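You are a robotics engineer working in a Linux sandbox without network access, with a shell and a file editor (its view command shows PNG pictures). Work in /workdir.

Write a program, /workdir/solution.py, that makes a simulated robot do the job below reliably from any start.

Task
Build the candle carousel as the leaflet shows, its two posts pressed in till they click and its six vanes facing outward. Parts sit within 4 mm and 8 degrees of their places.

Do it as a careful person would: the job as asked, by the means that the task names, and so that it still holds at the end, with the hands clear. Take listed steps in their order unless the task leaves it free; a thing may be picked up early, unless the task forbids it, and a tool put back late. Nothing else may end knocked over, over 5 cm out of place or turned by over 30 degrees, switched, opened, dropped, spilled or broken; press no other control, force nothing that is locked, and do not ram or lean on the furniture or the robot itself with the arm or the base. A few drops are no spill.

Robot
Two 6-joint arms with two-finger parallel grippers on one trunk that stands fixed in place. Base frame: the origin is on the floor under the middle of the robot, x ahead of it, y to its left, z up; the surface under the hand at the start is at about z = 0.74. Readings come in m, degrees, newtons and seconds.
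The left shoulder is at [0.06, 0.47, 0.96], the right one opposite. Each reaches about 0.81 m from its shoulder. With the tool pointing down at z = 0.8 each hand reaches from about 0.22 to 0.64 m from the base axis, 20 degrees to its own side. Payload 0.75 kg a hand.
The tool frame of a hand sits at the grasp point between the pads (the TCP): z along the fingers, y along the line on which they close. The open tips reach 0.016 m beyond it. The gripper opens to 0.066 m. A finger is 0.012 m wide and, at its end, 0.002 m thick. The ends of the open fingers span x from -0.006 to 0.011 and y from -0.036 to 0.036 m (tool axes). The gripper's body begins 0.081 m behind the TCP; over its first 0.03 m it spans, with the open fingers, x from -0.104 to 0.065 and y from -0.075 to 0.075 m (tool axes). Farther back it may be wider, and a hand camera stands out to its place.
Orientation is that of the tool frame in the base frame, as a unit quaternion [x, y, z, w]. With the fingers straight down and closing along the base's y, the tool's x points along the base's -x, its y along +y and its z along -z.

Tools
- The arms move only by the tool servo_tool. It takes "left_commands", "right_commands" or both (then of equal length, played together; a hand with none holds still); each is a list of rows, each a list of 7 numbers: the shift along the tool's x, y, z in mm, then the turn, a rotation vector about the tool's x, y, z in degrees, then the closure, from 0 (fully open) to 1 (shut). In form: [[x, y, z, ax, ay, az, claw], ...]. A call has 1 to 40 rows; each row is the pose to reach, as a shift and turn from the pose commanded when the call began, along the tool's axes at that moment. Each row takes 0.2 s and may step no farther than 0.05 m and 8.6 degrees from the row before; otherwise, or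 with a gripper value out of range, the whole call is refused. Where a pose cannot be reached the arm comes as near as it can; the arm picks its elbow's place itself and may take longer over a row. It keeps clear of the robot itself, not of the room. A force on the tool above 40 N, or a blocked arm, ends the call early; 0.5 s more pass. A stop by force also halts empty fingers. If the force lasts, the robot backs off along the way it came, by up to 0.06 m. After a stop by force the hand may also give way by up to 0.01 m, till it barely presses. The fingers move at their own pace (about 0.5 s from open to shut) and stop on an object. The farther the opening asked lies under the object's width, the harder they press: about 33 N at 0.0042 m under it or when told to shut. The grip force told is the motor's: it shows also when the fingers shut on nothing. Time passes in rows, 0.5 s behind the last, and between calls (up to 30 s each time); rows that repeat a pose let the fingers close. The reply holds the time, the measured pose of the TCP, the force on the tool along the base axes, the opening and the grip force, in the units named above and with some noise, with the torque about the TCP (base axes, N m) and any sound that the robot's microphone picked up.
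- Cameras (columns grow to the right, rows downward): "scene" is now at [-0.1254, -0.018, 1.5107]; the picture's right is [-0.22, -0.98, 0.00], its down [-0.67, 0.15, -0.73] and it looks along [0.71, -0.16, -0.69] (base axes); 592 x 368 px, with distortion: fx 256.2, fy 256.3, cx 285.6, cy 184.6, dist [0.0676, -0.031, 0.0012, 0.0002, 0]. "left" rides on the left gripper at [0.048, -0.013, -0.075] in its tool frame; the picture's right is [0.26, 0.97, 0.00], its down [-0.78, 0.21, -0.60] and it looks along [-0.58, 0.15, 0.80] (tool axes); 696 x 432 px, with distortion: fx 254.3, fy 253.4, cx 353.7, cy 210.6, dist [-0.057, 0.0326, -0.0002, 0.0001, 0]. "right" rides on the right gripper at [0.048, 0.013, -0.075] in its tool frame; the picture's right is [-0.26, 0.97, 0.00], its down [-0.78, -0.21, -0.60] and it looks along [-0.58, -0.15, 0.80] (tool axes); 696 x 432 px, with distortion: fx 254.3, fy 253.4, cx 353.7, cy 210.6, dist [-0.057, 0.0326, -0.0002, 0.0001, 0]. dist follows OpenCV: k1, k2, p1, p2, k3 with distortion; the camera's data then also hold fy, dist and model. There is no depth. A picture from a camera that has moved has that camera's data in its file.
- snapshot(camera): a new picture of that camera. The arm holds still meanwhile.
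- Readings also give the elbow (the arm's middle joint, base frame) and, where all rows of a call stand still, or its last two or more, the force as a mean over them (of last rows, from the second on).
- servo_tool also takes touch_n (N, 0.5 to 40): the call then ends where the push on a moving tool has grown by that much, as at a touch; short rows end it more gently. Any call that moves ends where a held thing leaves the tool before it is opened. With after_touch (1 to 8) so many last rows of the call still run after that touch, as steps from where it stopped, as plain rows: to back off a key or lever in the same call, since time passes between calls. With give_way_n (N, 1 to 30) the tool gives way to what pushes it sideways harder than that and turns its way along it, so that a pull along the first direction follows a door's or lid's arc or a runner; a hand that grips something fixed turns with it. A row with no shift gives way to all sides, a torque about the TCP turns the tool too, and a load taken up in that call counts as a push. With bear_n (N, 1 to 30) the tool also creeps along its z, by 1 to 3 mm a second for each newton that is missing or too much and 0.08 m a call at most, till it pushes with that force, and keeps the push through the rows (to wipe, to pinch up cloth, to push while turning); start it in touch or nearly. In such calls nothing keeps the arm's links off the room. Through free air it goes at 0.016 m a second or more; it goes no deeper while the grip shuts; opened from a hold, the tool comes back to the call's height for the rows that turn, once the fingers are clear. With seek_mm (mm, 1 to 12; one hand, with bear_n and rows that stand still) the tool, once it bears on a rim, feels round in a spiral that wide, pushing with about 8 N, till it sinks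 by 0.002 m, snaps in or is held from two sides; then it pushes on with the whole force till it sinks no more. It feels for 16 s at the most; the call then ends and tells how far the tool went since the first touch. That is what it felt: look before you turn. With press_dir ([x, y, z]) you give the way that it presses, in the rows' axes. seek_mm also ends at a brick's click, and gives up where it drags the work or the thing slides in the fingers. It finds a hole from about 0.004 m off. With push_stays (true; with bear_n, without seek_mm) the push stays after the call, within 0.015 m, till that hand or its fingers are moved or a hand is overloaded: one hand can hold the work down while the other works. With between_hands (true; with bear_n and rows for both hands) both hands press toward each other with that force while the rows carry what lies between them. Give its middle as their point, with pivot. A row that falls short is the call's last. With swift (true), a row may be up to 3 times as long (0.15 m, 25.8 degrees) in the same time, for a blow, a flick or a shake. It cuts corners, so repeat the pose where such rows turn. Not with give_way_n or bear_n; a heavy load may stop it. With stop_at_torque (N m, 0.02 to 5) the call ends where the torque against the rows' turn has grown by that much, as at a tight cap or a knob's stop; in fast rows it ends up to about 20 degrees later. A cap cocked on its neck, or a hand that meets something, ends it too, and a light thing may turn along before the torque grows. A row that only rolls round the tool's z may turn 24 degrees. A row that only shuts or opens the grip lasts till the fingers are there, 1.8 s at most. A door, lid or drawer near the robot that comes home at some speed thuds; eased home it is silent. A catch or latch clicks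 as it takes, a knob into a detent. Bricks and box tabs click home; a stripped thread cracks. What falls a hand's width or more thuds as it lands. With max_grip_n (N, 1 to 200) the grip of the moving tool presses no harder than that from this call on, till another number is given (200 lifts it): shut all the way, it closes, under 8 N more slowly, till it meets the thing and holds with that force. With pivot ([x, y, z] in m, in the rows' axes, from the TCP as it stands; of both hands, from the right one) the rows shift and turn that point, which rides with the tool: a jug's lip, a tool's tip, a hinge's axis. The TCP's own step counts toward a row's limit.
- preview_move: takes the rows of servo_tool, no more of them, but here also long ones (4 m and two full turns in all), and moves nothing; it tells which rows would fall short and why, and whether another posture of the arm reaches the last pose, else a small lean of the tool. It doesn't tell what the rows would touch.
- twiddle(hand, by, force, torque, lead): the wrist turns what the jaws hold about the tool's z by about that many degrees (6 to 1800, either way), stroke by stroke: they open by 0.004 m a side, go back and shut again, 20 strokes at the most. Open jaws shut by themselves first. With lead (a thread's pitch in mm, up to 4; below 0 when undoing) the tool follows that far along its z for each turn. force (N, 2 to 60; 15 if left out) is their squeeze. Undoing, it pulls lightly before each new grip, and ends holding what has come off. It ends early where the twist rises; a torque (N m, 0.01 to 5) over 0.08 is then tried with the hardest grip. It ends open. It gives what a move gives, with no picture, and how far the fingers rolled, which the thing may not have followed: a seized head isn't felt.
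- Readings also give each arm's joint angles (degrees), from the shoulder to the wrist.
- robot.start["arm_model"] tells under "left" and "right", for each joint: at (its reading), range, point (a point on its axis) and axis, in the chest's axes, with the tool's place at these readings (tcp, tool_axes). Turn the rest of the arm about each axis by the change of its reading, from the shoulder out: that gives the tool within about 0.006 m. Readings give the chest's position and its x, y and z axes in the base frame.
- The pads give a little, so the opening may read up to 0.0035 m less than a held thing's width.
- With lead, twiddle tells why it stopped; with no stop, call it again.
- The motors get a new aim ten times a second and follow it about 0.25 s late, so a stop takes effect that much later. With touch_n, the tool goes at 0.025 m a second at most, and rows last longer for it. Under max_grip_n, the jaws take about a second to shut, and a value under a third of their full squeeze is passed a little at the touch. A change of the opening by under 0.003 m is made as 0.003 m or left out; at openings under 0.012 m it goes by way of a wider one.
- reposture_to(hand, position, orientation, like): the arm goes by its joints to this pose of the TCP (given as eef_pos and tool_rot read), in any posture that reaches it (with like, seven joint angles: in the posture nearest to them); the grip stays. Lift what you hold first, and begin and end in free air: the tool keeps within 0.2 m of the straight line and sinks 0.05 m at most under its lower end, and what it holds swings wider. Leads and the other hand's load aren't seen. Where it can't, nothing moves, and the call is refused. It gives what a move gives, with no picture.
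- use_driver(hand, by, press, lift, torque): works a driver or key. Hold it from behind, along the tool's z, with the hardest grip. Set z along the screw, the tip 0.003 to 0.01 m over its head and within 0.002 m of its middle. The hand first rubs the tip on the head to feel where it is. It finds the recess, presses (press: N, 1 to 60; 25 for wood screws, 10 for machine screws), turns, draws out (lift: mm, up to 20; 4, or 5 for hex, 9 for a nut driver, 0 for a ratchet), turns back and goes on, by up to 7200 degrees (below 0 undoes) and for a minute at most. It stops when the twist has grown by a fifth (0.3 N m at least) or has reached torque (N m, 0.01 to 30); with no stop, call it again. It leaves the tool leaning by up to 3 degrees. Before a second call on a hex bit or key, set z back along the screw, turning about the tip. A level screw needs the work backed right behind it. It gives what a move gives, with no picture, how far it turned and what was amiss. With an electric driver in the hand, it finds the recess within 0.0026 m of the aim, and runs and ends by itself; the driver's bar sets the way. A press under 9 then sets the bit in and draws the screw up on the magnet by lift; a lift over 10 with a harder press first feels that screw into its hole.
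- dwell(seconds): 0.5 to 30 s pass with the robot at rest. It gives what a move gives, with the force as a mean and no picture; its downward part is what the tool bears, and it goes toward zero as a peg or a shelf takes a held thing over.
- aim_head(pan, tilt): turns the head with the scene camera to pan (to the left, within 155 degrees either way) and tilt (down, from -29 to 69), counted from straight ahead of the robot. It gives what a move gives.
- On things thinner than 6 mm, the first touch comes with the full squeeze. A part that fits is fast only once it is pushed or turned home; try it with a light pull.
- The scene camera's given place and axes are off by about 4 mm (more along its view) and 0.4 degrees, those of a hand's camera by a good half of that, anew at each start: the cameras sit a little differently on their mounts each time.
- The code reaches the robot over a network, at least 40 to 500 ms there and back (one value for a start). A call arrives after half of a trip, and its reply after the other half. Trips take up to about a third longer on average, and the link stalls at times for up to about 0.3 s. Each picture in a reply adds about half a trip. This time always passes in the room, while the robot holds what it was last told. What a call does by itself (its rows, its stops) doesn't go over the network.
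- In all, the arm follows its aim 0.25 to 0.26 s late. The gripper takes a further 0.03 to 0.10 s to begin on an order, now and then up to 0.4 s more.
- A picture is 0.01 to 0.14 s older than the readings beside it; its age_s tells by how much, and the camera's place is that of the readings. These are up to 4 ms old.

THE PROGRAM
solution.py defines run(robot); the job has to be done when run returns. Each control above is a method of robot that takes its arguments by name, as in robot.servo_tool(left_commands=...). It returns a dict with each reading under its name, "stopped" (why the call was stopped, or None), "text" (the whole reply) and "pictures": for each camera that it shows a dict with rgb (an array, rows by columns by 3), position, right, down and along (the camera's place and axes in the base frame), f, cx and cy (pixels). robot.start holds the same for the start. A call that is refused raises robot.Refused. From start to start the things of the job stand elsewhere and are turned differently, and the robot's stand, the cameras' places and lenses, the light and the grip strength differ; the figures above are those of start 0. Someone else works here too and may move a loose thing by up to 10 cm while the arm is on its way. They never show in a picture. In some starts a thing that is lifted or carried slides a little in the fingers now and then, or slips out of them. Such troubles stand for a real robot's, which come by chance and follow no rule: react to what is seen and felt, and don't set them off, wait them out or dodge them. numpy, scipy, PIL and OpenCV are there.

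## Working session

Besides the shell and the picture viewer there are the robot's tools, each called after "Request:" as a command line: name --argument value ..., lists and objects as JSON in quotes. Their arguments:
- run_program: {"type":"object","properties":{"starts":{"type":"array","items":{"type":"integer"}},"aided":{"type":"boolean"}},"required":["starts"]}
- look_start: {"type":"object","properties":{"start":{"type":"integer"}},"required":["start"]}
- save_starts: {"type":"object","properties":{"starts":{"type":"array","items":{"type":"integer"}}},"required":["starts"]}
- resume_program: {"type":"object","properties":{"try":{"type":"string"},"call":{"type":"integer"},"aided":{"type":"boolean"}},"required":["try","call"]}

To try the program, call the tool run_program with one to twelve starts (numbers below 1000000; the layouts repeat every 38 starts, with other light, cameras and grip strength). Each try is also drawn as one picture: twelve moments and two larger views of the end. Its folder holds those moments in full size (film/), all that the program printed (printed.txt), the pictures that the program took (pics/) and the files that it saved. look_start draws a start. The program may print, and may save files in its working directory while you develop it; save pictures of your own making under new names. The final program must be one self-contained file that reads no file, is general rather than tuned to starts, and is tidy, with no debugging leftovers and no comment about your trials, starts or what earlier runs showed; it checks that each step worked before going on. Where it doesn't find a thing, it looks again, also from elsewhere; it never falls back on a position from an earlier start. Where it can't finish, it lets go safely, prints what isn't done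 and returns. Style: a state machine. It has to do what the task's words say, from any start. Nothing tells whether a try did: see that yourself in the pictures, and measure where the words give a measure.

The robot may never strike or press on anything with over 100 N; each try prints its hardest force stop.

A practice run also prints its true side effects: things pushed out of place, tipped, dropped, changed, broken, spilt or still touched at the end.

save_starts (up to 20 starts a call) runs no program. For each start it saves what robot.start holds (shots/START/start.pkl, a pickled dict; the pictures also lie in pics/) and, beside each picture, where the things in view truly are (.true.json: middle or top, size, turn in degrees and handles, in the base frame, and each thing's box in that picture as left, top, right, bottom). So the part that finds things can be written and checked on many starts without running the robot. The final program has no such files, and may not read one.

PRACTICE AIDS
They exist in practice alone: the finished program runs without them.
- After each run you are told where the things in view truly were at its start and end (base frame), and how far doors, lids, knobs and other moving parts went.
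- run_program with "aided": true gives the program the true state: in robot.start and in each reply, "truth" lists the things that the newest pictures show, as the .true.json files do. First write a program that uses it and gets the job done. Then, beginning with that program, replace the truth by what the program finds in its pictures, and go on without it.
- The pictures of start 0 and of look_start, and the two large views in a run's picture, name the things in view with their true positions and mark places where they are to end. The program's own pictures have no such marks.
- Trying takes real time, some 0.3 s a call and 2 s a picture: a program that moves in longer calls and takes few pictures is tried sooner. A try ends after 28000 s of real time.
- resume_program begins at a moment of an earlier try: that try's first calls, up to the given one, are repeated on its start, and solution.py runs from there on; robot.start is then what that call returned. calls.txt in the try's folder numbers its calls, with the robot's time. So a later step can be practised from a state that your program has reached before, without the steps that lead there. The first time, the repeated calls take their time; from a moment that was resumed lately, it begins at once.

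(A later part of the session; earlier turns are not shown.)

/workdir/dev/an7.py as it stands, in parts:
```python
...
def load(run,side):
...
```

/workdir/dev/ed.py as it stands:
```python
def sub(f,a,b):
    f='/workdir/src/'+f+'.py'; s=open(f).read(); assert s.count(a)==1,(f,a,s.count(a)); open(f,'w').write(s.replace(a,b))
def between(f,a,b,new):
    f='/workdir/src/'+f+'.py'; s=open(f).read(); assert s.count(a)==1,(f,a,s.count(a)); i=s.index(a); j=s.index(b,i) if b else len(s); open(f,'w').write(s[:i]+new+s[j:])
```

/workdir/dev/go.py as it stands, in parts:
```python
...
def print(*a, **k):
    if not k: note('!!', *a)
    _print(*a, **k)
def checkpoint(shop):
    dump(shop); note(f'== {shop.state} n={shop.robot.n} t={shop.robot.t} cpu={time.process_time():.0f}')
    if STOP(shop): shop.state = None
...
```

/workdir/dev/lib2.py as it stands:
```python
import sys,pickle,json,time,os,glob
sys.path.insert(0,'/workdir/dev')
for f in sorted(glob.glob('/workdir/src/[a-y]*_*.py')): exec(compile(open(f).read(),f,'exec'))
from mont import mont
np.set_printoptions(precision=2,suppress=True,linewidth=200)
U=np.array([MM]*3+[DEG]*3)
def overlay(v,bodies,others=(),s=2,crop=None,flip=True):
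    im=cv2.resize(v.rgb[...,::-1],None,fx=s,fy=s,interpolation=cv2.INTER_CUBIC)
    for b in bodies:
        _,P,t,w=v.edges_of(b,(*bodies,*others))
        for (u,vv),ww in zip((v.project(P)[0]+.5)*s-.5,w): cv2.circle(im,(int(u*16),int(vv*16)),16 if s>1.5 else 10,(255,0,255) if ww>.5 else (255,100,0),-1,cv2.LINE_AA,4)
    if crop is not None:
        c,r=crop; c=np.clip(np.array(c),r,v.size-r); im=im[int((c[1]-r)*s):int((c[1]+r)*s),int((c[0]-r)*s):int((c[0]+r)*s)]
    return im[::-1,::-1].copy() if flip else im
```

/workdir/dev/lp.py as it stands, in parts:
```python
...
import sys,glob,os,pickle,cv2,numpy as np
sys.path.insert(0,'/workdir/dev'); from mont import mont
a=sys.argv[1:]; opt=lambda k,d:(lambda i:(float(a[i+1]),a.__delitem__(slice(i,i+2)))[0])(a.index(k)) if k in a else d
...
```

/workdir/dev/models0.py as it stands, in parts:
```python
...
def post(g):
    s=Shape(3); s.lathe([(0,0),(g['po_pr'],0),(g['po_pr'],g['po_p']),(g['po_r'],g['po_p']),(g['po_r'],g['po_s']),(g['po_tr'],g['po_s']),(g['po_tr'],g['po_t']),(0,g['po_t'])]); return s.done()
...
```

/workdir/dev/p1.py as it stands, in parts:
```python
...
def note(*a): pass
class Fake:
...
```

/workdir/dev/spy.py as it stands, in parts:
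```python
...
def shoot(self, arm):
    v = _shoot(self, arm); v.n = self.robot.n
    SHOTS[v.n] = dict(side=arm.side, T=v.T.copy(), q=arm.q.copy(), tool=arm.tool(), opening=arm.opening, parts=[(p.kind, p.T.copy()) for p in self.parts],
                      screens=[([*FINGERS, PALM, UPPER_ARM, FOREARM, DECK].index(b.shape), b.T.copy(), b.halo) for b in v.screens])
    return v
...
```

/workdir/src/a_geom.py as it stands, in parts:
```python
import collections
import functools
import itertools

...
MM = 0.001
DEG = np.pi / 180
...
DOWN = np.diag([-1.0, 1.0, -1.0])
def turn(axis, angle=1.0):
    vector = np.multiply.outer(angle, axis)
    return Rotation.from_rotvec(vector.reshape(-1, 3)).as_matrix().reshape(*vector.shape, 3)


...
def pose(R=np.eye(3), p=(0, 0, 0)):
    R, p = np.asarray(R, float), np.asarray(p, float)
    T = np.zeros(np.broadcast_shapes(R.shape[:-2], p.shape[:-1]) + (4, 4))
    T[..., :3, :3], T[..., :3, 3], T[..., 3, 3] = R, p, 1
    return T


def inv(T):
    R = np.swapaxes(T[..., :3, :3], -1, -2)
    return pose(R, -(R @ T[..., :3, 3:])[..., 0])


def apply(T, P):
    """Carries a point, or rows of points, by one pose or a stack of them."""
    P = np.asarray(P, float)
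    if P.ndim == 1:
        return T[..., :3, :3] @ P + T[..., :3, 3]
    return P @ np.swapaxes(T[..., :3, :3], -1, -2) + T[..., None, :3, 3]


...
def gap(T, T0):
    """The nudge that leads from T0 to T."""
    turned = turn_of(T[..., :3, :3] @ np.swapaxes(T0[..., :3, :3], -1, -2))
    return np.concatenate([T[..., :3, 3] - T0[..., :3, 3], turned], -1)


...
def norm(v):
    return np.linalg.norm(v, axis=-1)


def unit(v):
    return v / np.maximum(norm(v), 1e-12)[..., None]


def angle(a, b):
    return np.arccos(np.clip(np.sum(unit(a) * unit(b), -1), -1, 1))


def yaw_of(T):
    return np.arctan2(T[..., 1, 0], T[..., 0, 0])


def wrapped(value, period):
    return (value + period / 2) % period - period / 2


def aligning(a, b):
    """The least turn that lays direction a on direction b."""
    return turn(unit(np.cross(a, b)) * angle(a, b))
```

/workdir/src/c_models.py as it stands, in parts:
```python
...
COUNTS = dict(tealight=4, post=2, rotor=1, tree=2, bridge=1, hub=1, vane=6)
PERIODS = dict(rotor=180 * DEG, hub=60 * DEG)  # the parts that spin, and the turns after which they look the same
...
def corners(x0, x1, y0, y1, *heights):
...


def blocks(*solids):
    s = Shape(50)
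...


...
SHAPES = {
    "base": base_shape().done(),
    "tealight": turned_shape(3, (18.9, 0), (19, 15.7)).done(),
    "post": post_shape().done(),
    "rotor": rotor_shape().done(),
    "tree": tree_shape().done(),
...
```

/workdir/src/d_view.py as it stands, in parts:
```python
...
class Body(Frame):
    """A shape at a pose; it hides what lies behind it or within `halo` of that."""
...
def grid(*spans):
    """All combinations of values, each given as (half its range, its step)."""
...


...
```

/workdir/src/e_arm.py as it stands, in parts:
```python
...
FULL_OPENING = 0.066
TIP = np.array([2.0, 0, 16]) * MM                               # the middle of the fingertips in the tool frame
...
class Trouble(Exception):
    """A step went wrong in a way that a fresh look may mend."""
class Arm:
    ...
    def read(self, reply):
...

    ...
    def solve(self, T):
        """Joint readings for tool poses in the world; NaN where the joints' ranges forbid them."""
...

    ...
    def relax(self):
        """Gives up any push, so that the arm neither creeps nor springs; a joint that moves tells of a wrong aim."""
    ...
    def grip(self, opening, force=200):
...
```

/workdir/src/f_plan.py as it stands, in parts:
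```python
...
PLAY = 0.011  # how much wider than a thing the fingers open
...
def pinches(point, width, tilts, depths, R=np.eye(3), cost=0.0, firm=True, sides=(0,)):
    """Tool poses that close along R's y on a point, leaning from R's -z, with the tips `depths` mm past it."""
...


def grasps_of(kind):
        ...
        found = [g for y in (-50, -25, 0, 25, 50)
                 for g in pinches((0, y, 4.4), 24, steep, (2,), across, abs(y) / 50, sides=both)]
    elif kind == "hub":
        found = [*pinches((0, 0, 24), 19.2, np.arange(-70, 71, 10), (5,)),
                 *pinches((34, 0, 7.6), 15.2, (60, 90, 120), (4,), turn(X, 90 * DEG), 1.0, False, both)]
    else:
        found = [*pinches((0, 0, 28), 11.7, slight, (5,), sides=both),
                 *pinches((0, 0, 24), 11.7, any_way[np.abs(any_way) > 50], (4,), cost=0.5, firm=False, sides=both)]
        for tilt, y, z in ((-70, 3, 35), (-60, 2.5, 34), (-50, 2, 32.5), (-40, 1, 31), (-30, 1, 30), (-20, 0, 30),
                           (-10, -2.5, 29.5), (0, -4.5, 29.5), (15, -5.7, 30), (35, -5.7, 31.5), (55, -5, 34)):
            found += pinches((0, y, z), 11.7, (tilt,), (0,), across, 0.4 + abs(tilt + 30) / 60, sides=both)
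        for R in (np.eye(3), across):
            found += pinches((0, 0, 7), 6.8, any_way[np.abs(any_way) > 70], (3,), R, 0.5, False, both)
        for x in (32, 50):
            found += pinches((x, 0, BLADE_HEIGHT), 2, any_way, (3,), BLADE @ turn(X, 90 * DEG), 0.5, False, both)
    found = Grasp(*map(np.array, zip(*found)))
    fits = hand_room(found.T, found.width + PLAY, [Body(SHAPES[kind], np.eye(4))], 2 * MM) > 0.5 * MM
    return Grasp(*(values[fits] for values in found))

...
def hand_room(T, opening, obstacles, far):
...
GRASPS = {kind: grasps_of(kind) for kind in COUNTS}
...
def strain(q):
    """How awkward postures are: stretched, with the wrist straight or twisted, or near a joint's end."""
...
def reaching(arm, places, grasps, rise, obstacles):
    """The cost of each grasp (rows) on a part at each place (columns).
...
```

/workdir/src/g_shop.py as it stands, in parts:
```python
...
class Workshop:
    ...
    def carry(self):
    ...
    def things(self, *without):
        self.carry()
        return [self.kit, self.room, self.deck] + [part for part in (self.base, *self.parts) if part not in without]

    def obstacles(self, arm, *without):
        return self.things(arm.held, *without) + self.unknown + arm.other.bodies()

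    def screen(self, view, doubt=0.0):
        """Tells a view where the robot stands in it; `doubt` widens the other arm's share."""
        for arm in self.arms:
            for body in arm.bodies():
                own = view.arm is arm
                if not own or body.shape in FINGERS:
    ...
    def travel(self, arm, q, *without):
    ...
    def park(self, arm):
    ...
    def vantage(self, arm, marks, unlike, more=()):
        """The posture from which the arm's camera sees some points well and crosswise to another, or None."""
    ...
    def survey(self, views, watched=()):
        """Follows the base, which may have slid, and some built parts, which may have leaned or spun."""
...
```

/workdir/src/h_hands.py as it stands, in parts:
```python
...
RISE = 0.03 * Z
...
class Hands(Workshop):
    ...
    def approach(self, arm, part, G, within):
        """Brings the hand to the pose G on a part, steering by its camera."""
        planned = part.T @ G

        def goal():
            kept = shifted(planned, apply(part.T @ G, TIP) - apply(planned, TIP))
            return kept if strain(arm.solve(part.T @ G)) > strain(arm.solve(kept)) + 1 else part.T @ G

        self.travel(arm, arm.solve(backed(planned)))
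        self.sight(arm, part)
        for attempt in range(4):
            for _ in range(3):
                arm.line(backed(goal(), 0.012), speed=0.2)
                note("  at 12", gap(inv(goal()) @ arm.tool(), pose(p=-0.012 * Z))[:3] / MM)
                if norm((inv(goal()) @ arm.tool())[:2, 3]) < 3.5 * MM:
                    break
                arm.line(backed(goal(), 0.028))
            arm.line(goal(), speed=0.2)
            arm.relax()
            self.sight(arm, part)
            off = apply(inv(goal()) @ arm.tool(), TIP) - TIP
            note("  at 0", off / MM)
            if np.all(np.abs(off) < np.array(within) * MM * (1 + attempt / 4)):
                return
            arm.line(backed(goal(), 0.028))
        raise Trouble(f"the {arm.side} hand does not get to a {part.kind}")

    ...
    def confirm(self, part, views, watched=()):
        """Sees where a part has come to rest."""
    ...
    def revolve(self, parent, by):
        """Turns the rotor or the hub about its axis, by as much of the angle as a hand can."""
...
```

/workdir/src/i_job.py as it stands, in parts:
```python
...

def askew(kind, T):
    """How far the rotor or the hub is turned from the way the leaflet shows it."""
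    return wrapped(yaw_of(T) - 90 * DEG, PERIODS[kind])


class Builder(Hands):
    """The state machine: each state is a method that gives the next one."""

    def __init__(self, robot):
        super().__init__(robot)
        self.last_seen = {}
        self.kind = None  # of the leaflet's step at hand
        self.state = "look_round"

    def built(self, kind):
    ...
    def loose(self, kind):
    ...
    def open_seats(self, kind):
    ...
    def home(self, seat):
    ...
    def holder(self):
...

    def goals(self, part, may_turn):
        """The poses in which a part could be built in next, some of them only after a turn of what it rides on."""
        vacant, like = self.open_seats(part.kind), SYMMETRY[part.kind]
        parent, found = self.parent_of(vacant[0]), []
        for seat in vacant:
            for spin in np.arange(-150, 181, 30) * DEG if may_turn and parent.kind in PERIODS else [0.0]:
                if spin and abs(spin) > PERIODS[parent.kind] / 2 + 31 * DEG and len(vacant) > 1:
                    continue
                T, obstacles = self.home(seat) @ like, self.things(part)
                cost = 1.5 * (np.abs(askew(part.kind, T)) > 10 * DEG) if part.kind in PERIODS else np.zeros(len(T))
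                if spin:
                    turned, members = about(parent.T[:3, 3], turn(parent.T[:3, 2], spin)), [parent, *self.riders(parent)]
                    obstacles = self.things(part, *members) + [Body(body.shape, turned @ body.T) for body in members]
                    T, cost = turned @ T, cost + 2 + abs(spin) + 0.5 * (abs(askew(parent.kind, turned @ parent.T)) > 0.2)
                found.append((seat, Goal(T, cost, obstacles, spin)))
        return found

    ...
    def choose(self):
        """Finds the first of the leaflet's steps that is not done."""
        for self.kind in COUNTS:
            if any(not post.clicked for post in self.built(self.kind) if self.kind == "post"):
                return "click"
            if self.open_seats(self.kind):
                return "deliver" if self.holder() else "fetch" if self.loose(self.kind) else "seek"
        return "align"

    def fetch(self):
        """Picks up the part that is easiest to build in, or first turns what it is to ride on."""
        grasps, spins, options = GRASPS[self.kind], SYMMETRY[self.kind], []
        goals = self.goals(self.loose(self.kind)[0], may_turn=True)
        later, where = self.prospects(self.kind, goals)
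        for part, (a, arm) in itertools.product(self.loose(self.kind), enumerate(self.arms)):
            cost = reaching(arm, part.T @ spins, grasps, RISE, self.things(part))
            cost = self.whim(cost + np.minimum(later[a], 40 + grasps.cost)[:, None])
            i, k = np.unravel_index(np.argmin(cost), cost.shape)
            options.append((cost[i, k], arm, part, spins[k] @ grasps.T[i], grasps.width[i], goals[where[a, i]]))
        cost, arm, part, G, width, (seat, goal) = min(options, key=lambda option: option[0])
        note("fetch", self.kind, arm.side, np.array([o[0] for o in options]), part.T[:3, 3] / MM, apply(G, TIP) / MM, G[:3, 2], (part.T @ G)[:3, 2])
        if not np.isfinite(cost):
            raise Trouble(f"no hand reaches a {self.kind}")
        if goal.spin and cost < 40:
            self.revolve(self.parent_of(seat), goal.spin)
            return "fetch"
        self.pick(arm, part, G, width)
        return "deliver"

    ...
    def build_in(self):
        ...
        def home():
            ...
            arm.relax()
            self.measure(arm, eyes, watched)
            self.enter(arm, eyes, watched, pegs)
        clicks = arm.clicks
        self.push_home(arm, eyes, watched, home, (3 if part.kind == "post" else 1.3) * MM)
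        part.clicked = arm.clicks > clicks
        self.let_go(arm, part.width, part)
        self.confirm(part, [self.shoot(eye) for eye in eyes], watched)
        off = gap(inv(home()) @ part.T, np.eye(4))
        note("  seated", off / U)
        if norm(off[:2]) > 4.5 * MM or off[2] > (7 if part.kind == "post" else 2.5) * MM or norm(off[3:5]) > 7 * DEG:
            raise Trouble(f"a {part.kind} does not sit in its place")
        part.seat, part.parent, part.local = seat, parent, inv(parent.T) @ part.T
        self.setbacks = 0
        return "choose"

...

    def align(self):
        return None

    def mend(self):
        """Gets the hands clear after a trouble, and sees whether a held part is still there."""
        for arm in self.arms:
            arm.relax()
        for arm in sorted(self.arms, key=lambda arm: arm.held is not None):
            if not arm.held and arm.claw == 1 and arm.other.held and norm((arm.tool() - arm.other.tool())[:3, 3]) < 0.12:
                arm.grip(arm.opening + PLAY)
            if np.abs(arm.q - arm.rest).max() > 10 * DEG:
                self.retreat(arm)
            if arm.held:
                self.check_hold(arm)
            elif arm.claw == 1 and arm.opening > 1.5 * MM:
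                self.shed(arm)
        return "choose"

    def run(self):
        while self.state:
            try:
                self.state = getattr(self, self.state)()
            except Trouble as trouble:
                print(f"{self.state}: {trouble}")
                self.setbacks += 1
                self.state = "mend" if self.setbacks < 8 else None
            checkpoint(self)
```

```bash
cd /workdir; cut -c1-175 runs/026_start3/notes.txt | grep -v '  at 12'
```

```text
== choose n=770 t=1093.6 cpu=1
== seek n=770 t=1093.6 cpu=1
== take_stock n=770 t=1093.6 cpu=1
[('post', [2.0, 69.0, 6.0]), ('post', [3.0, -75.0, 8.0]), ('tree', [-22.0, 14.0, 23.0]), ('tree', [27.0, -18.0, 23.0]), ('bridge', [2.0, -1.0, 123.0]), ('tealight', [60.0, -42
== choose n=810 t=1174.9 cpu=49
== fetch n=810 t=1174.9 cpu=49
fetch vane right [ inf 7.96  inf 1.04  inf 7.8   inf 7.96  inf 6.9   inf 8.  ] [-181.84 -203.24    1.66] [ 0.  0. 30.] [ 0.    0.34 -0.94] [-0.35 -0.21 -0.91]
  sees vane [-0.18 -0.22 -0.64  0.27  0.12  0.08] 0.80 109
  sees vane [ 0.05 -0.24 -0.66 -1.17  0.47 -0.25] 0.70 97
  at 0 [-0.38  0.9  -2.31]
  sees vane [-0.1  -0.33  0.37 -2.    1.48 -0.45] 0.75 97
  at 0 [ 0.87 -0.48  0.37]
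  closed 0.011 [-1.   -1.37  0.31  1.97 -1.44  0.33]
  holds 0.69 0.011 [-0.27 -0.97 28.36] [-0.02  0.41 -0.91]
== deliver n=825 t=1223.2 cpu=53
deliver 0.158 inf
== build_in n=825 t=1223.2 cpu=53
  above left [ 0.2  0.2 -0.4 -0.1  1.4  0.2] 0.730 [ 1.8 -1.6  0.5] [ 0.06 -0.57 43.09]
  peck 0 3.500 [ 0.52 -0.97  3.81] [ 0.2  0.2 -0.4 -0.1  1.4  0.2] 0.730 [ 1.8 -1.6  0.5] [ 0.06 -0.57 43.09]
  peck 1 3.500 [-0.87  0.19  3.58] [ 0.2  0.2 -0.4 -0.1  1.4  0.2] 0.730 [ 1.8 -1.6  0.5] [ 0.06 -0.57 43.09]
  peck 2 -3.500 [ 0.24  0.25 -2.95] [ 0.2 -0.   0.2  0.1  0.7  0.3] 0.720 [ 1.6 -1.5  0.4] [ 1.32 -1.2  40.62]
  push [0.1  0.35 3.5 ] [0.29 0.55 0.32] [ 0.1  0.8 -0.5 -1.3  0.1 -0. ] 0.750 [ 1.5 -1.5  0.5] [ 0.34 -0.63 42.91]
  push [0.47 0.36 0.69] [-1.35 -1.51 -0.34] [-0.   0.   0.3  0.   0.2  0.1] 0.730 [ 1.6 -1.4  0.4] [ 2.75 -2.23 43.14]
  rests [-0.41 -0.3   0.25  1.17  3.01  0.28] 0.71 217 [ 33.69 -12.29 142.55] [ 4.27 -2.16 57.1 ] base [ 1.55 -1.56 -0.06 -0.    0.03  0.59]
  seated [-0.17  0.2   1.06 -0.15  1.72 -0.15]
== choose n=853 t=1259.4 cpu=58
== fetch n=853 t=1259.4 cpu=58
fetch vane right [ inf 7.74  inf 7.63  inf 7.74  inf 6.1   inf 7.65] [-166.92 -379.26   -5.98] [ 0.  3. 35.] [ 0.    0.94 -0.34] [ 0.15  0.1  -0.98]
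  sees vane [-0.64  0.74  0.28  0.09  1.65 -0.29] 0.76 108
  sees vane [ 0.27 -0.27 -0.32 -0.24 -1.13  0.39] 0.77 72
  at 0 [ 0.24  0.64 -1.78]
  closed 0.011 [ 0.83  0.34  1.52  0.35  1.25 -0.17]
  holds 0.82 0.011 [-0.02  1.72 35.47] [-0.    0.95 -0.33]
== deliver n=865 t=1279.0 cpu=59
deliver 0.871 inf
== build_in n=865 t=1279.0 cpu=59
  above left [-0.1 -0.1  0.4  0.2  0.4 -0.2] 0.710 [ 2.1 -2.   0.7] [ 2.41 -1.72 43.49]
  peck 0 3.500 [-0.4   0.08  5.73] [-0.1 -0.1  0.4  0.2  0.4 -0.2] 0.710 [ 2.1 -2.   0.7] [ 2.41 -1.72 43.49]
  peck 1 -3.500 [ 0.22  0.   -1.75] [ 0.   0.   0.1 -0.1 -0.3 -0.1] 0.810 [ 2.1 -2.2  0.8] [ 2.41 -1.78 43.6 ]
    coax [ 0.39 -0.82 -7.45] [ 0.  -0.1  0.2  0.1  0.4  0.1] 0.820 [ 2.  -2.4  0.8] [ 0.74 -2.75 43.77]
  push [ 0.07 -0.36  4.03] [-0.84  0.64 -1.56] [ 0.  -0.4  0.   0.4  0.3  0.3] 0.840 [ 1.9 -3.   0.8] [-0.46 -2.69 44.12]
  push [ 0.46 -0.41  0.29] [-0.73 -0.66 -3.06] [ 0.1 -0.9 -0.1  0.5 -0.   1.2] 0.830 [ 1.7 -2.9  0.8] [-1.6  -3.32 45.84]
  rests [0.55 0.11 0.84 0.96 0.09 2.61] 0.81 201 [-21.44 -28.   142.28] [-2.15 -3.66 57.14] base [ 1.74 -2.76 -0.1   0.02  0.04  0.86]
  seated [ 0.1   0.53  0.54  0.26  1.57 -0.07]
== choose n=899 t=1325.7 cpu=68
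== fetch n=899 t=1325.7 cpu=68
fetch vane right [ inf 7.89  inf 7.79  inf 7.89  inf 7.8 ] [-133.7   -29.2     7.34] [51.03  2.49 27.31] [0.34 0.83 0.44] [ 0.04 -0.64 -0.76]
  sees vane [-0.07 -0.16 -0.91 -0.37 -0.65  0.18] 0.77 90
  sees vane [ 0.18  0.23 -0.17  0.12 -0.25  0.31] 0.83 89
  at 0 [1.1  0.85 0.4 ]
  closed 0.001 [-0.82 -0.49 -0.31 -0.07 -0.09 -0.21]
  holds 0.86 0.001 [51.98  2.84 27.36] [0.34 0.83 0.43]
== deliver n=910 t=1345.8 cpu=70
deliver inf 7.080
meet 1.916 [-52.54 248.72 151.15] [54.9  42.47 71.64 41.69 28.23 43.35] [-22.21  47.35  79.   -78.96  86.25 -47.72]
  holds 0.64 0.001 [51.9   2.82 27.35] [0.34 0.83 0.43]
  sees vane [-0.49 -0.53  0.21  0.28 -0.45 -0.84] 0.82 86
  sees vane [0.3  0.13 0.38 0.15 0.26 0.15] 0.81 71
  at 0 [0.57 0.26 0.53]
  closed 0.006 [ 0.59 -0.49 -0.05 -0.26 -0.3   0.25]
  holds 0.73 0.006 [ 0.   -3.49  9.19] [-0.   -0.86  0.5 ]
== deliver n=930 t=1378.1 cpu=72
deliver inf 3.196
meet 2.459 [-161.    183.08  115.6 ] [-35.35  58.92  80.17 -96.47 100.86 131.56] [ 63.06  28.18  82.33  -0.17  47.7  -74.79]
  holds 0.80 0.006 [ 0.03 -3.69  8.91] [ 0.   -0.86  0.5 ]
  sees vane [-0.92 -0.8  -0.34 -0.98  0.03  0.02] 0.76 82
  sees vane [-0.66 -0.46  0.6  -0.08  0.46  0.41] 0.84 70
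  at 0 [-0.34  1.16 -0.6 ]
  closed 0.011 [-1.08 -0.25  0.08  0.22 -0.59 -0.54]
  holds 0.78 0.011 [-0.41 -0.16 23.31] [ 0.02 -0.01 -1.  ]
== deliver n=948 t=1410.0 cpu=73
deliver 0.131 inf
== build_in n=948 t=1410.0 cpu=73
  above left [-0.1  0.1  0.  -0.  -0.1 -0. ] 0.750 [ 1.8 -1.7  0.8] [-0.63 -2.69 45.44]
  peck 0 3.500 [-0.2  -0.31  3.48] [-0.1  0.1  0.  -0.  -0.1 -0. ] 0.750 [ 1.8 -1.7  0.8] [-0.63 -2.69 45.44]
  peck 1 -3.500 [-0.14  0.14 -3.03] [-0.1 -0.   0.   0.1  0.   0. ] 0.720 [ 1.7 -1.6  0.8] [-0.97 -2.75 45.15]
  push [-0.21  0.15  0.9 ] [ 0.71  0.86 -0.14] [ 0.   0.1  0.5 -0.3  0.5  0.1] 0.720 [ 1.7 -1.6  0.7] [-0.8  -2.29 45.55]
  rests [-1.36 -1.05 -0.93 -2.11 -0.47 -0.52] 0.64 133 [-31.2    3.67 142.53] [-0.43 -0.84 57.29] base [ 1.95 -1.54 -0.32  0.02  0.01  0.64]
  seated [ 0.75  1.28  0.27  1.7  -0.42 -0.43]
== choose n=970 t=1443.2 cpu=79
peak MB 329
```

View /workdir/runs/026_start3/film.png

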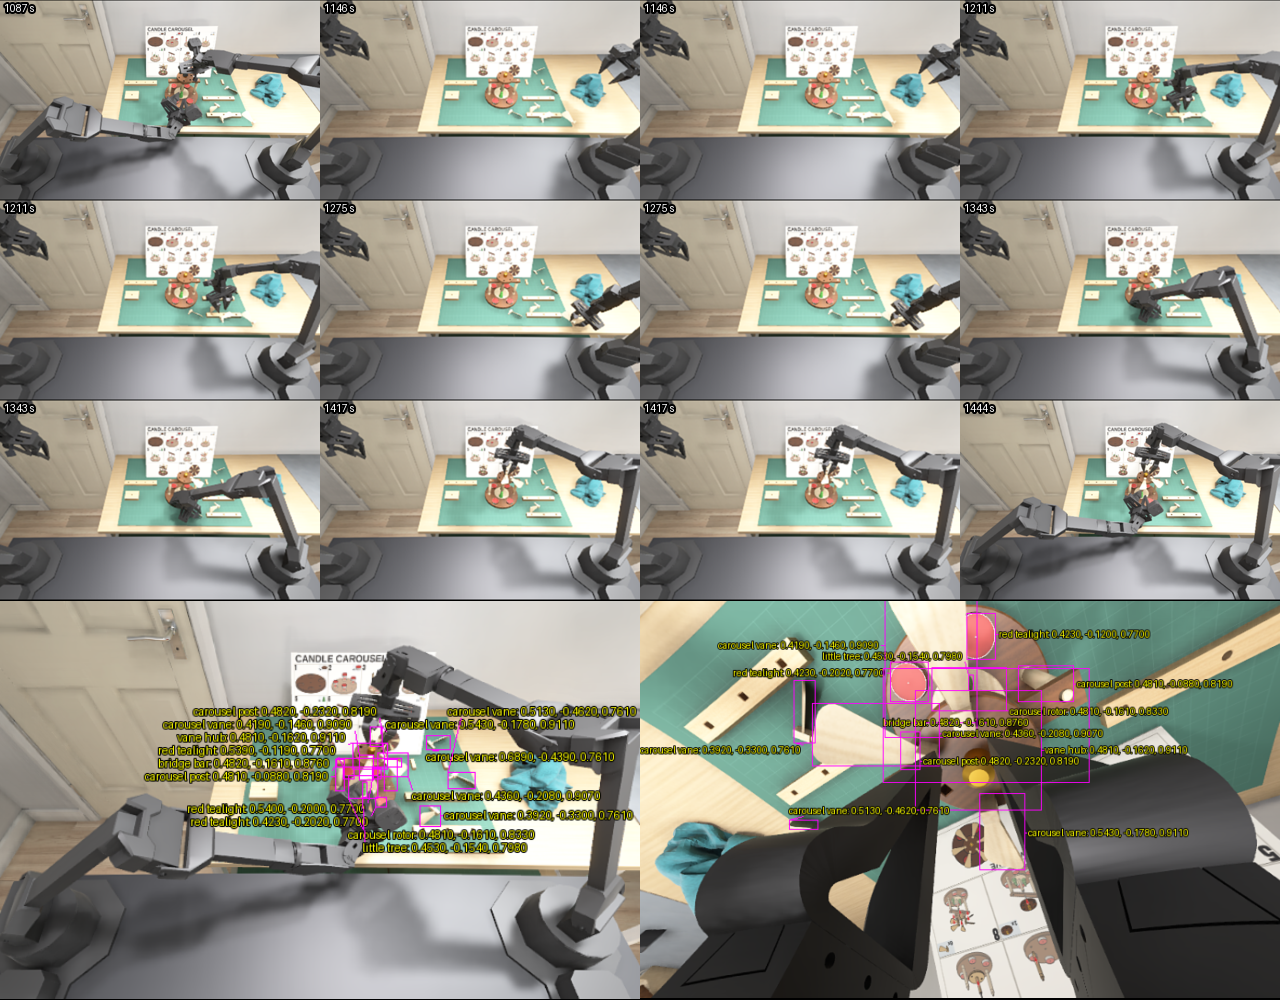

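```bash
cd /workdir; cat > dev/rs.py <<'EOF'
"""offline access to a saved state: s=state(run,n)"""
import sys; __name__='p'; exec(open('dev/p1.py').read())
def state(run,n):
    class Up(pickle.Unpickler):
        def persistent_load(s,name): return Fake() if name=='ROBOT' else eval(name,globals())
    return Up(open(f'/workdir/runs/{run}/state_{n:04d}.pkl','rb')).load()
EOF
cat > /tmp/a.py <<'EOF'
exec(open('dev/rs.py').read())
s=state('026_start3',899); g=GRASPS['vane']; xs=[i for i in range(len(g.T)) if g.firm[i] and abs(g.T[i][0,1])>.9]
for p in s.loose('vane'):
    print((p.T[:3,3]/MM).round(),-p.T[2,:3].round(2),'low %.1f'%(apply(p.T,p.shape.corners)[:,2].min()/MM), 'block mid z %.1f'%(apply(p.T,Z*.03)[2]/MM))
    c=reaching(s.arms[1],p.T[None],g,RISE,s.things(p))[xs,0]; print('  cost',c[:12].round(1))
    print('  room',(hand_room(p.T@g.T[xs],g.width[xs]+PLAY,s.things(p),.01)/MM)[:12].round(1))
    print('  strain',strain(s.arms[1].solve(p.T@g.T[xs]))[:12].round(1))
EOF
OMP_NUM_THREADS=1 python /tmp/a.py
```

```text
[ -56. -188.    7.] [-0.17  0.99 -0.  ] low 0.5 block mid z 7.2
  cost [inf inf inf inf inf inf inf inf inf inf inf inf]
  room [  0.2   0.2  -0.2  -0.2  -0.5  -0.5  -8.9  -4.9 -29.4  -9.4 -30.1 -21.8]
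  strain [1.7 1.5 2.2 2.4 2.  2.6 2.3 4.5 2.5 inf 2.5 inf]
[-134.  -29.    7.] [-0.17  0.99  0.01] low 0.4 block mid z 7.2
  cost [inf inf inf inf inf inf inf inf inf inf inf inf]
  room [ -5.   -3.2 -11.2  -5.1 -10.5  -7.9  -8.9 -11.6 -30.5 -12.3 -30.  -22.7]
  strain [0.1 0.4 0.2 0.5 0.2 0.5 0.2 0.6 0.3 0.7 0.3 0.8]
[  47. -271.    7.] [-0.17  0.98  0.  ] low 0.5 block mid z 7.2
  cost [inf inf inf inf inf inf inf inf inf inf inf inf]
  room [  0.    0.   -0.3  -0.3 -11.2  -0.6 -18.5  -0.3 -29.7  -5.5 -30.3 -22.3]
  strain [0.1 0.4 0.8 1.  inf inf inf inf inf inf inf inf]
[ 182. -257.    7.] [-0.17  0.98  0.  ] low 0.5 block mid z 7.2
  cost [inf inf inf inf inf inf inf inf inf inf inf inf]
  room [-56.5 -42.8 -68.6 -55.6 -63.1 -70.2 -70.8 -69.8 -70.1 -66.6 -56.3 -65.7]
  strain [inf inf inf inf inf inf inf inf inf inf inf inf]
```

```bash
cd /workdir; cat > dev/p5.py <<'EOF'
__name__='p'; exec(open('dev/p1.py').read())
vane=[Body(SHAPES['vane'],np.eye(4))]
R0=aligning(unit(np.array([-.17,.985,0])),-Z); T0=pose(R0); T0[2,3]=-apply(T0,SHAPES['vane'].corners)[:,2].min()
mat=[Body(blocks(corners(-300,300,-300,300,-20,0)),inv(T0))]
yy,zz=np.meshgrid(np.linspace(-5.5,5.5,12),np.linspace(15.5,34.5,20)); face=np.c_[0*yy.ravel(),yy.ravel(),zz.ravel()]*MM
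for tilt in (-130,-120,-110,-100,-90,-80,-70,-60,-50,-40,-30):
  for side in (0,180):
    R=turn(Z,90*DEG)@turn(Y,tilt*DEG)@turn(Z,side*DEG)@DOWN
    tips=grid((0,1),(5,.5),(14,.5))*MM+Z*.024; T=pose(R,tips-R@TIP)
    room=np.minimum(*[hand_room(T,w,vane,3*MM) for w in (.0145,.0115+PLAY)]); floor=hand_room(T,.0115+PLAY,mat,3*MM)
    loc=apply(inv(T),face)/MM; d=16-loc[...,2]; area=((d>0)&(d<12)&(loc[...,0]>-3.5-d*.44)&(loc[...,0]<7.5+d*.19)).sum(1)
    out=''
    for up in (tips[:,2]>.026,tips[:,2]<.026):
        a=area*(room>1.0*MM)*(floor>1.3*MM)*up; k=np.argmax(a); out+='  tip %s area %d room %.1f floor %.1f'%(tips[k,1:]/MM,a[k],room[k]/MM,floor[k]/MM)
    print(tilt,side,out)
EOF
OMP_NUM_THREADS=1 python dev/p5.py
```

```text
-130 0   tip [-5. 37.] area 20 room 1.2 floor 3.0  tip [-0.5 16.5] area 25 room 1.2 floor 1.4
-130 180   tip [-5. 10.] area 0 room 3.0 floor 3.0  tip [-0.5 17. ] area 27 room 1.1 floor 1.4
-120 0   tip [-0.5 38. ] area 43 room 1.1 floor 2.2  tip [ 0. 16.] area 28 room 1.2 floor 1.7
-120 180   tip [-5.  37.5] area 17 room 1.2 floor 3.0  tip [ 0.  16.5] area 30 room 1.0 floor 1.7
-110 0   tip [ 1.  36.5] area 53 room 1.4 floor 1.6  tip [ 1.  14.5] area 30 room 1.6 floor 1.6
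-110 180   tip [-1. 38.] area 35 room 1.0 floor 3.0  tip [ 1. 16.] area 36 room 1.1 floor 1.6
-100 0   tip [ 1.5 35.5] area 53 room 1.2 floor 2.0  tip [ 1.5 14. ] area 36 room 1.3 floor 2.0
-100 180   tip [ 2.  37.5] area 54 room 1.3 floor 1.5  tip [ 2. 15.] area 39 room 1.0 floor 1.5
-90 0   tip [ 3. 36.] area 49 room 1.3 floor 1.4  tip [ 3.  10.5] area 27 room 1.1 floor 1.4
-90 180   tip [ 3. 36.] area 58 room 1.3 floor 1.4  tip [ 2.5 13. ] area 39 room 1.2 floor 1.9
-80 0   tip [ 1.5 34.5] area 42 room 1.2 floor 2.0  tip [-2. 12.] area 20 room 1.2 floor 3.0
-80 180   tip [ 2. 35.] area 48 room 1.4 floor 1.5  tip [ 1.  11.5] area 27 room 1.3 floor 2.5
-70 0   tip [ 1.  33.5] area 40 room 1.2 floor 1.6  tip [-4.  11.5] area 13 room 1.0 floor 3.0
-70 180   tip [ 1.  33.5] area 44 room 1.2 floor 1.6  tip [-2.5 11.5] area 17 room 1.3 floor 3.0
-60 0   tip [ 0. 32.] area 41 room 1.1 floor 1.7  tip [-5. 10.] area 0 room 0.5 floor 3.0
-60 180   tip [ 0. 32.] area 42 room 1.1 floor 1.7  tip [-5. 11.] area 10 room 1.2 floor 3.0
-50 0   tip [-1.  30.5] area 44 room 1.1 floor 1.9  tip [-5. 10.] area 0 room -1.2 floor 3.0
-50 180   tip [-1.  30.5] area 44 room 1.1 floor 1.9  tip [-5. 10.] area 0 room 0.4 floor 3.0
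-40 0   tip [-5. 10.] area 0 room -0.8 floor -10.4  tip [-5. 10.] area 0 room -0.8 floor -10.4
-40 180   tip [-2. 29.] area 47 room 1.1 floor 2.2  tip [-5. 10.] area 0 room -1.1 floor 3.0
-30 0   tip [-5. 10.] area 0 room -1.3 floor -15.0  tip [-5. 10.] area 0 room -1.3 floor -15.0
-30 180   tip [-5. 10.] area 0 room -0.7 floor -9.1  tip [-5. 10.] area 0 room -0.7 floor -9.1
```

```bash
cd /workdir; cat > /tmp/e.py <<'EOF'
import sys; sys.path.insert(0,'/workdir/dev')
from ed import *
between('f_plan','        for tilt, y, z in ((-70','            found += pinches((0, y, z)','''        for tilt, y, z in ((-80, 1.5, 35), (-70, 0.7, 33.7), (-60, 0, 32.3), (-50, -1, 30.7), (-40, -2, 29.4), (-30, 1, 30),
                           (-20, 0, 30), (-10, -2.5, 29.5), (0, -4.5, 29.5), (15, -5.7, 30), (35, -5.7, 31.5)):
''')
between('i_job','def askew(kind, T):','class Builder','')
sub('i_job','''        self.state = "look_round"
''','''        self.turnings = collections.Counter()
        self.inspections = 0
        self.state = "look_round"
''')
sub('i_job','''    def goals(self, part, may_turn):''','''    def askew(self, kind, T):
        """How far the rotor or the hub is turned from the way the leaflet shows it."""
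        return wrapped(yaw_of(T) - yaw_of(self.base.T) - 90 * DEG, PERIODS[kind])

    def crooked(self):
        """The rotor or the hub, if it bears all its parts and is worth turning straight."""
        return next((part for kind, riding in (("rotor", "tree"), ("hub", "vane")) for part in self.built(kind)
                     if abs(self.askew(kind, part.T)) > 4.5 * DEG and not self.open_seats(riding)
                     and self.turnings[kind] < 5), None)

    def sits(self, part, seat):
        """Whether a part lies in a seat, but for a turn that leaves it looking the same."""
        off = gap(inv(self.home(seat)) @ part.T, np.eye(4))
        note("  seated", part.kind, off / U)
        above = 7 * MM if part.kind == "post" and not part.clicked else 2.8 * MM
        tilt = angle(part.T[:3, 2], self.home(seat)[:3, 2])
        turned = norm(off[3:]) if part.kind == "vane" else 0
        return norm(off[:2]) < 4.5 * MM and off[2] < above and tilt < 7 * DEG and turned < 20 * DEG

    def goals(self, part, may_turn):''')
sub('i_job','np.abs(askew(part.kind, T))','np.abs(self.askew(part.kind, T))')
sub('i_job','abs(askew(parent.kind, turned @ parent.T))','abs(self.askew(parent.kind, turned @ parent.T))')
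between('i_job','        for self.kind in COUNTS:','    def fetch','''        self.carry()
        if self.crooked() and not self.holder():
            return "align"
        for self.kind in COUNTS:
            if self.kind == "post" and not self.holder() and not all(post.clicked for post in self.built("post")):
                return "click"
            if self.open_seats(self.kind):
                return "deliver" if self.holder() else "fetch" if self.loose(self.kind) else "seek"
        return "inspect"

''')
between('i_job','        off = gap(inv(home()) @ part.T, np.eye(4))','            raise Trouble(f"a {part.kind} does not sit','''        if not self.sits(part, seat):
''')
between('i_job','    def align(self):','    def mend','''    def align(self):
        """Turns the rotor or the hub the way the leaflet shows it."""
        part = self.crooked()
        self.turnings[part.kind] += 1
        self.revolve(part, -self.askew(part.kind, part.T))
        return "choose"

    def inspect(self):
        """Looks at the finished carousel from all round; what has come out of its place is built in again."""
        views, spinning = [], self.built("rotor") + self.built("hub")
        for arm in self.arms:
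            self.park(arm.other)
            arm.grip(FULL_OPENING)
            for kind in ("tree", "vane"):
                marks = np.array([apply(part.T, Z * 0.025) for part in self.built(kind)])
                q = self.vantage(arm, marks, views[-1].T[:3, 3] if views else marks.mean(0) + Z)
                if q is not None:
                    self.travel(arm, q)
                    views.append(self.shoot(arm))
        self.survey(views, spinning)
        self.inspections += 1
        for part in [part for kind in ("tealight", "tree", "vane") for part in self.built(kind)]:
            self.confirm(part, views)
            if not self.sits(part, part.seat):
                part.seat = part.parent = None
        self.carry()
        done = not self.crooked() and not self.undone()
        return "wind_up" if done or self.inspections > 2 else "choose"

    def undone(self):
        missing = [f"{kind} ({len(self.open_seats(kind))} missing)" for kind in COUNTS if self.open_seats(kind)]
        return missing + ["post (no click)" for post in self.built("post") if not post.clicked]

    def wind_up(self):
        """Puts down what is held, takes the hands away and tells what is not done."""
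        for arm in sorted(self.arms, key=lambda arm: arm.held is not None):
            for step in (self.lay_down, self.shed, self.park):
                if step == self.park or arm.held:
                    with contextlib.suppress(Trouble):
                        step(arm)
        print("Not done: " + ", ".join(self.undone()) if self.undone() else "The carousel is built.")
        return None

''')
between('i_job','    def run(self):',None,'''    def run(self):
        while self.state:
            try:
                self.state = getattr(self, self.state)()
            except (Trouble, self.robot.Refused) as trouble:
                print(f"{self.state}: {trouble}")
                self.setbacks += 1
                self.state = None if self.state == "wind_up" else "mend" if self.setbacks < 9 else "wind_up"
            checkpoint(self)
''')
sub('a_geom','import collections\n','import collections\nimport contextlib\n')
sub('h_hands','''        arm.relax()
        arm.grip(0.05)
''','''        arm.relax()
        arm.grip(0.05)
        arm.held = None
''')
EOF
python /tmp/e.py; OMP_NUM_THREADS=1 python /tmp/a.py
```

```text
[ -56. -188.    7.] [-0.17  0.99 -0.  ] low 0.5 block mid z 7.2
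  cost [1.2 0.6 2.8 2.5 3.6 3.9 3.2 4.  inf inf inf inf]
  room [  2.6   2.6   2.4   2.4   2.3   2.3   2.5   2.5  -6.7  -4.3 -29.4  -9.4]
  strain [0.6 0.2 1.7 1.5 2.1 2.4 2.  2.5 2.3 4.4 2.5 inf]
[-134.  -29.    7.] [-0.17  0.99  0.01] low 0.4 block mid z 7.2
  cost [inf inf inf inf inf inf inf inf inf inf inf inf]
  room [ -6.8  -3.8  -7.3  -3.1 -10.6  -7.4 -10.3  -9.3  -8.3 -11.9 -30.5 -12.3]
  strain [0.1 0.3 0.1 0.4 0.2 0.5 0.2 0.5 0.2 0.6 0.3 0.7]
[  47. -271.    7.] [-0.17  0.98  0.  ] low 0.5 block mid z 7.2
  cost [0.4 0.9 0.7 1.1 inf 4.6 inf inf inf inf inf inf]
  room [  2.4   2.4   2.3   2.3   2.1   2.1  -8.2   2.4 -16.9   2.7 -29.7  -5.5]
  strain [0.1 0.4 0.1 0.4 0.7 0.9 inf inf inf inf inf inf]
[ 182. -257.    7.] [-0.17  0.98  0.  ] low 0.5 block mid z 7.2
  cost [inf inf inf inf inf inf inf inf inf inf inf inf]
  room [-43.  -36.5 -54.2 -41.  -68.2 -52.9 -64.9 -69.4 -70.5 -68.6 -70.1 -66.6]
  strain [inf inf inf inf inf inf inf inf inf inf inf inf]
```

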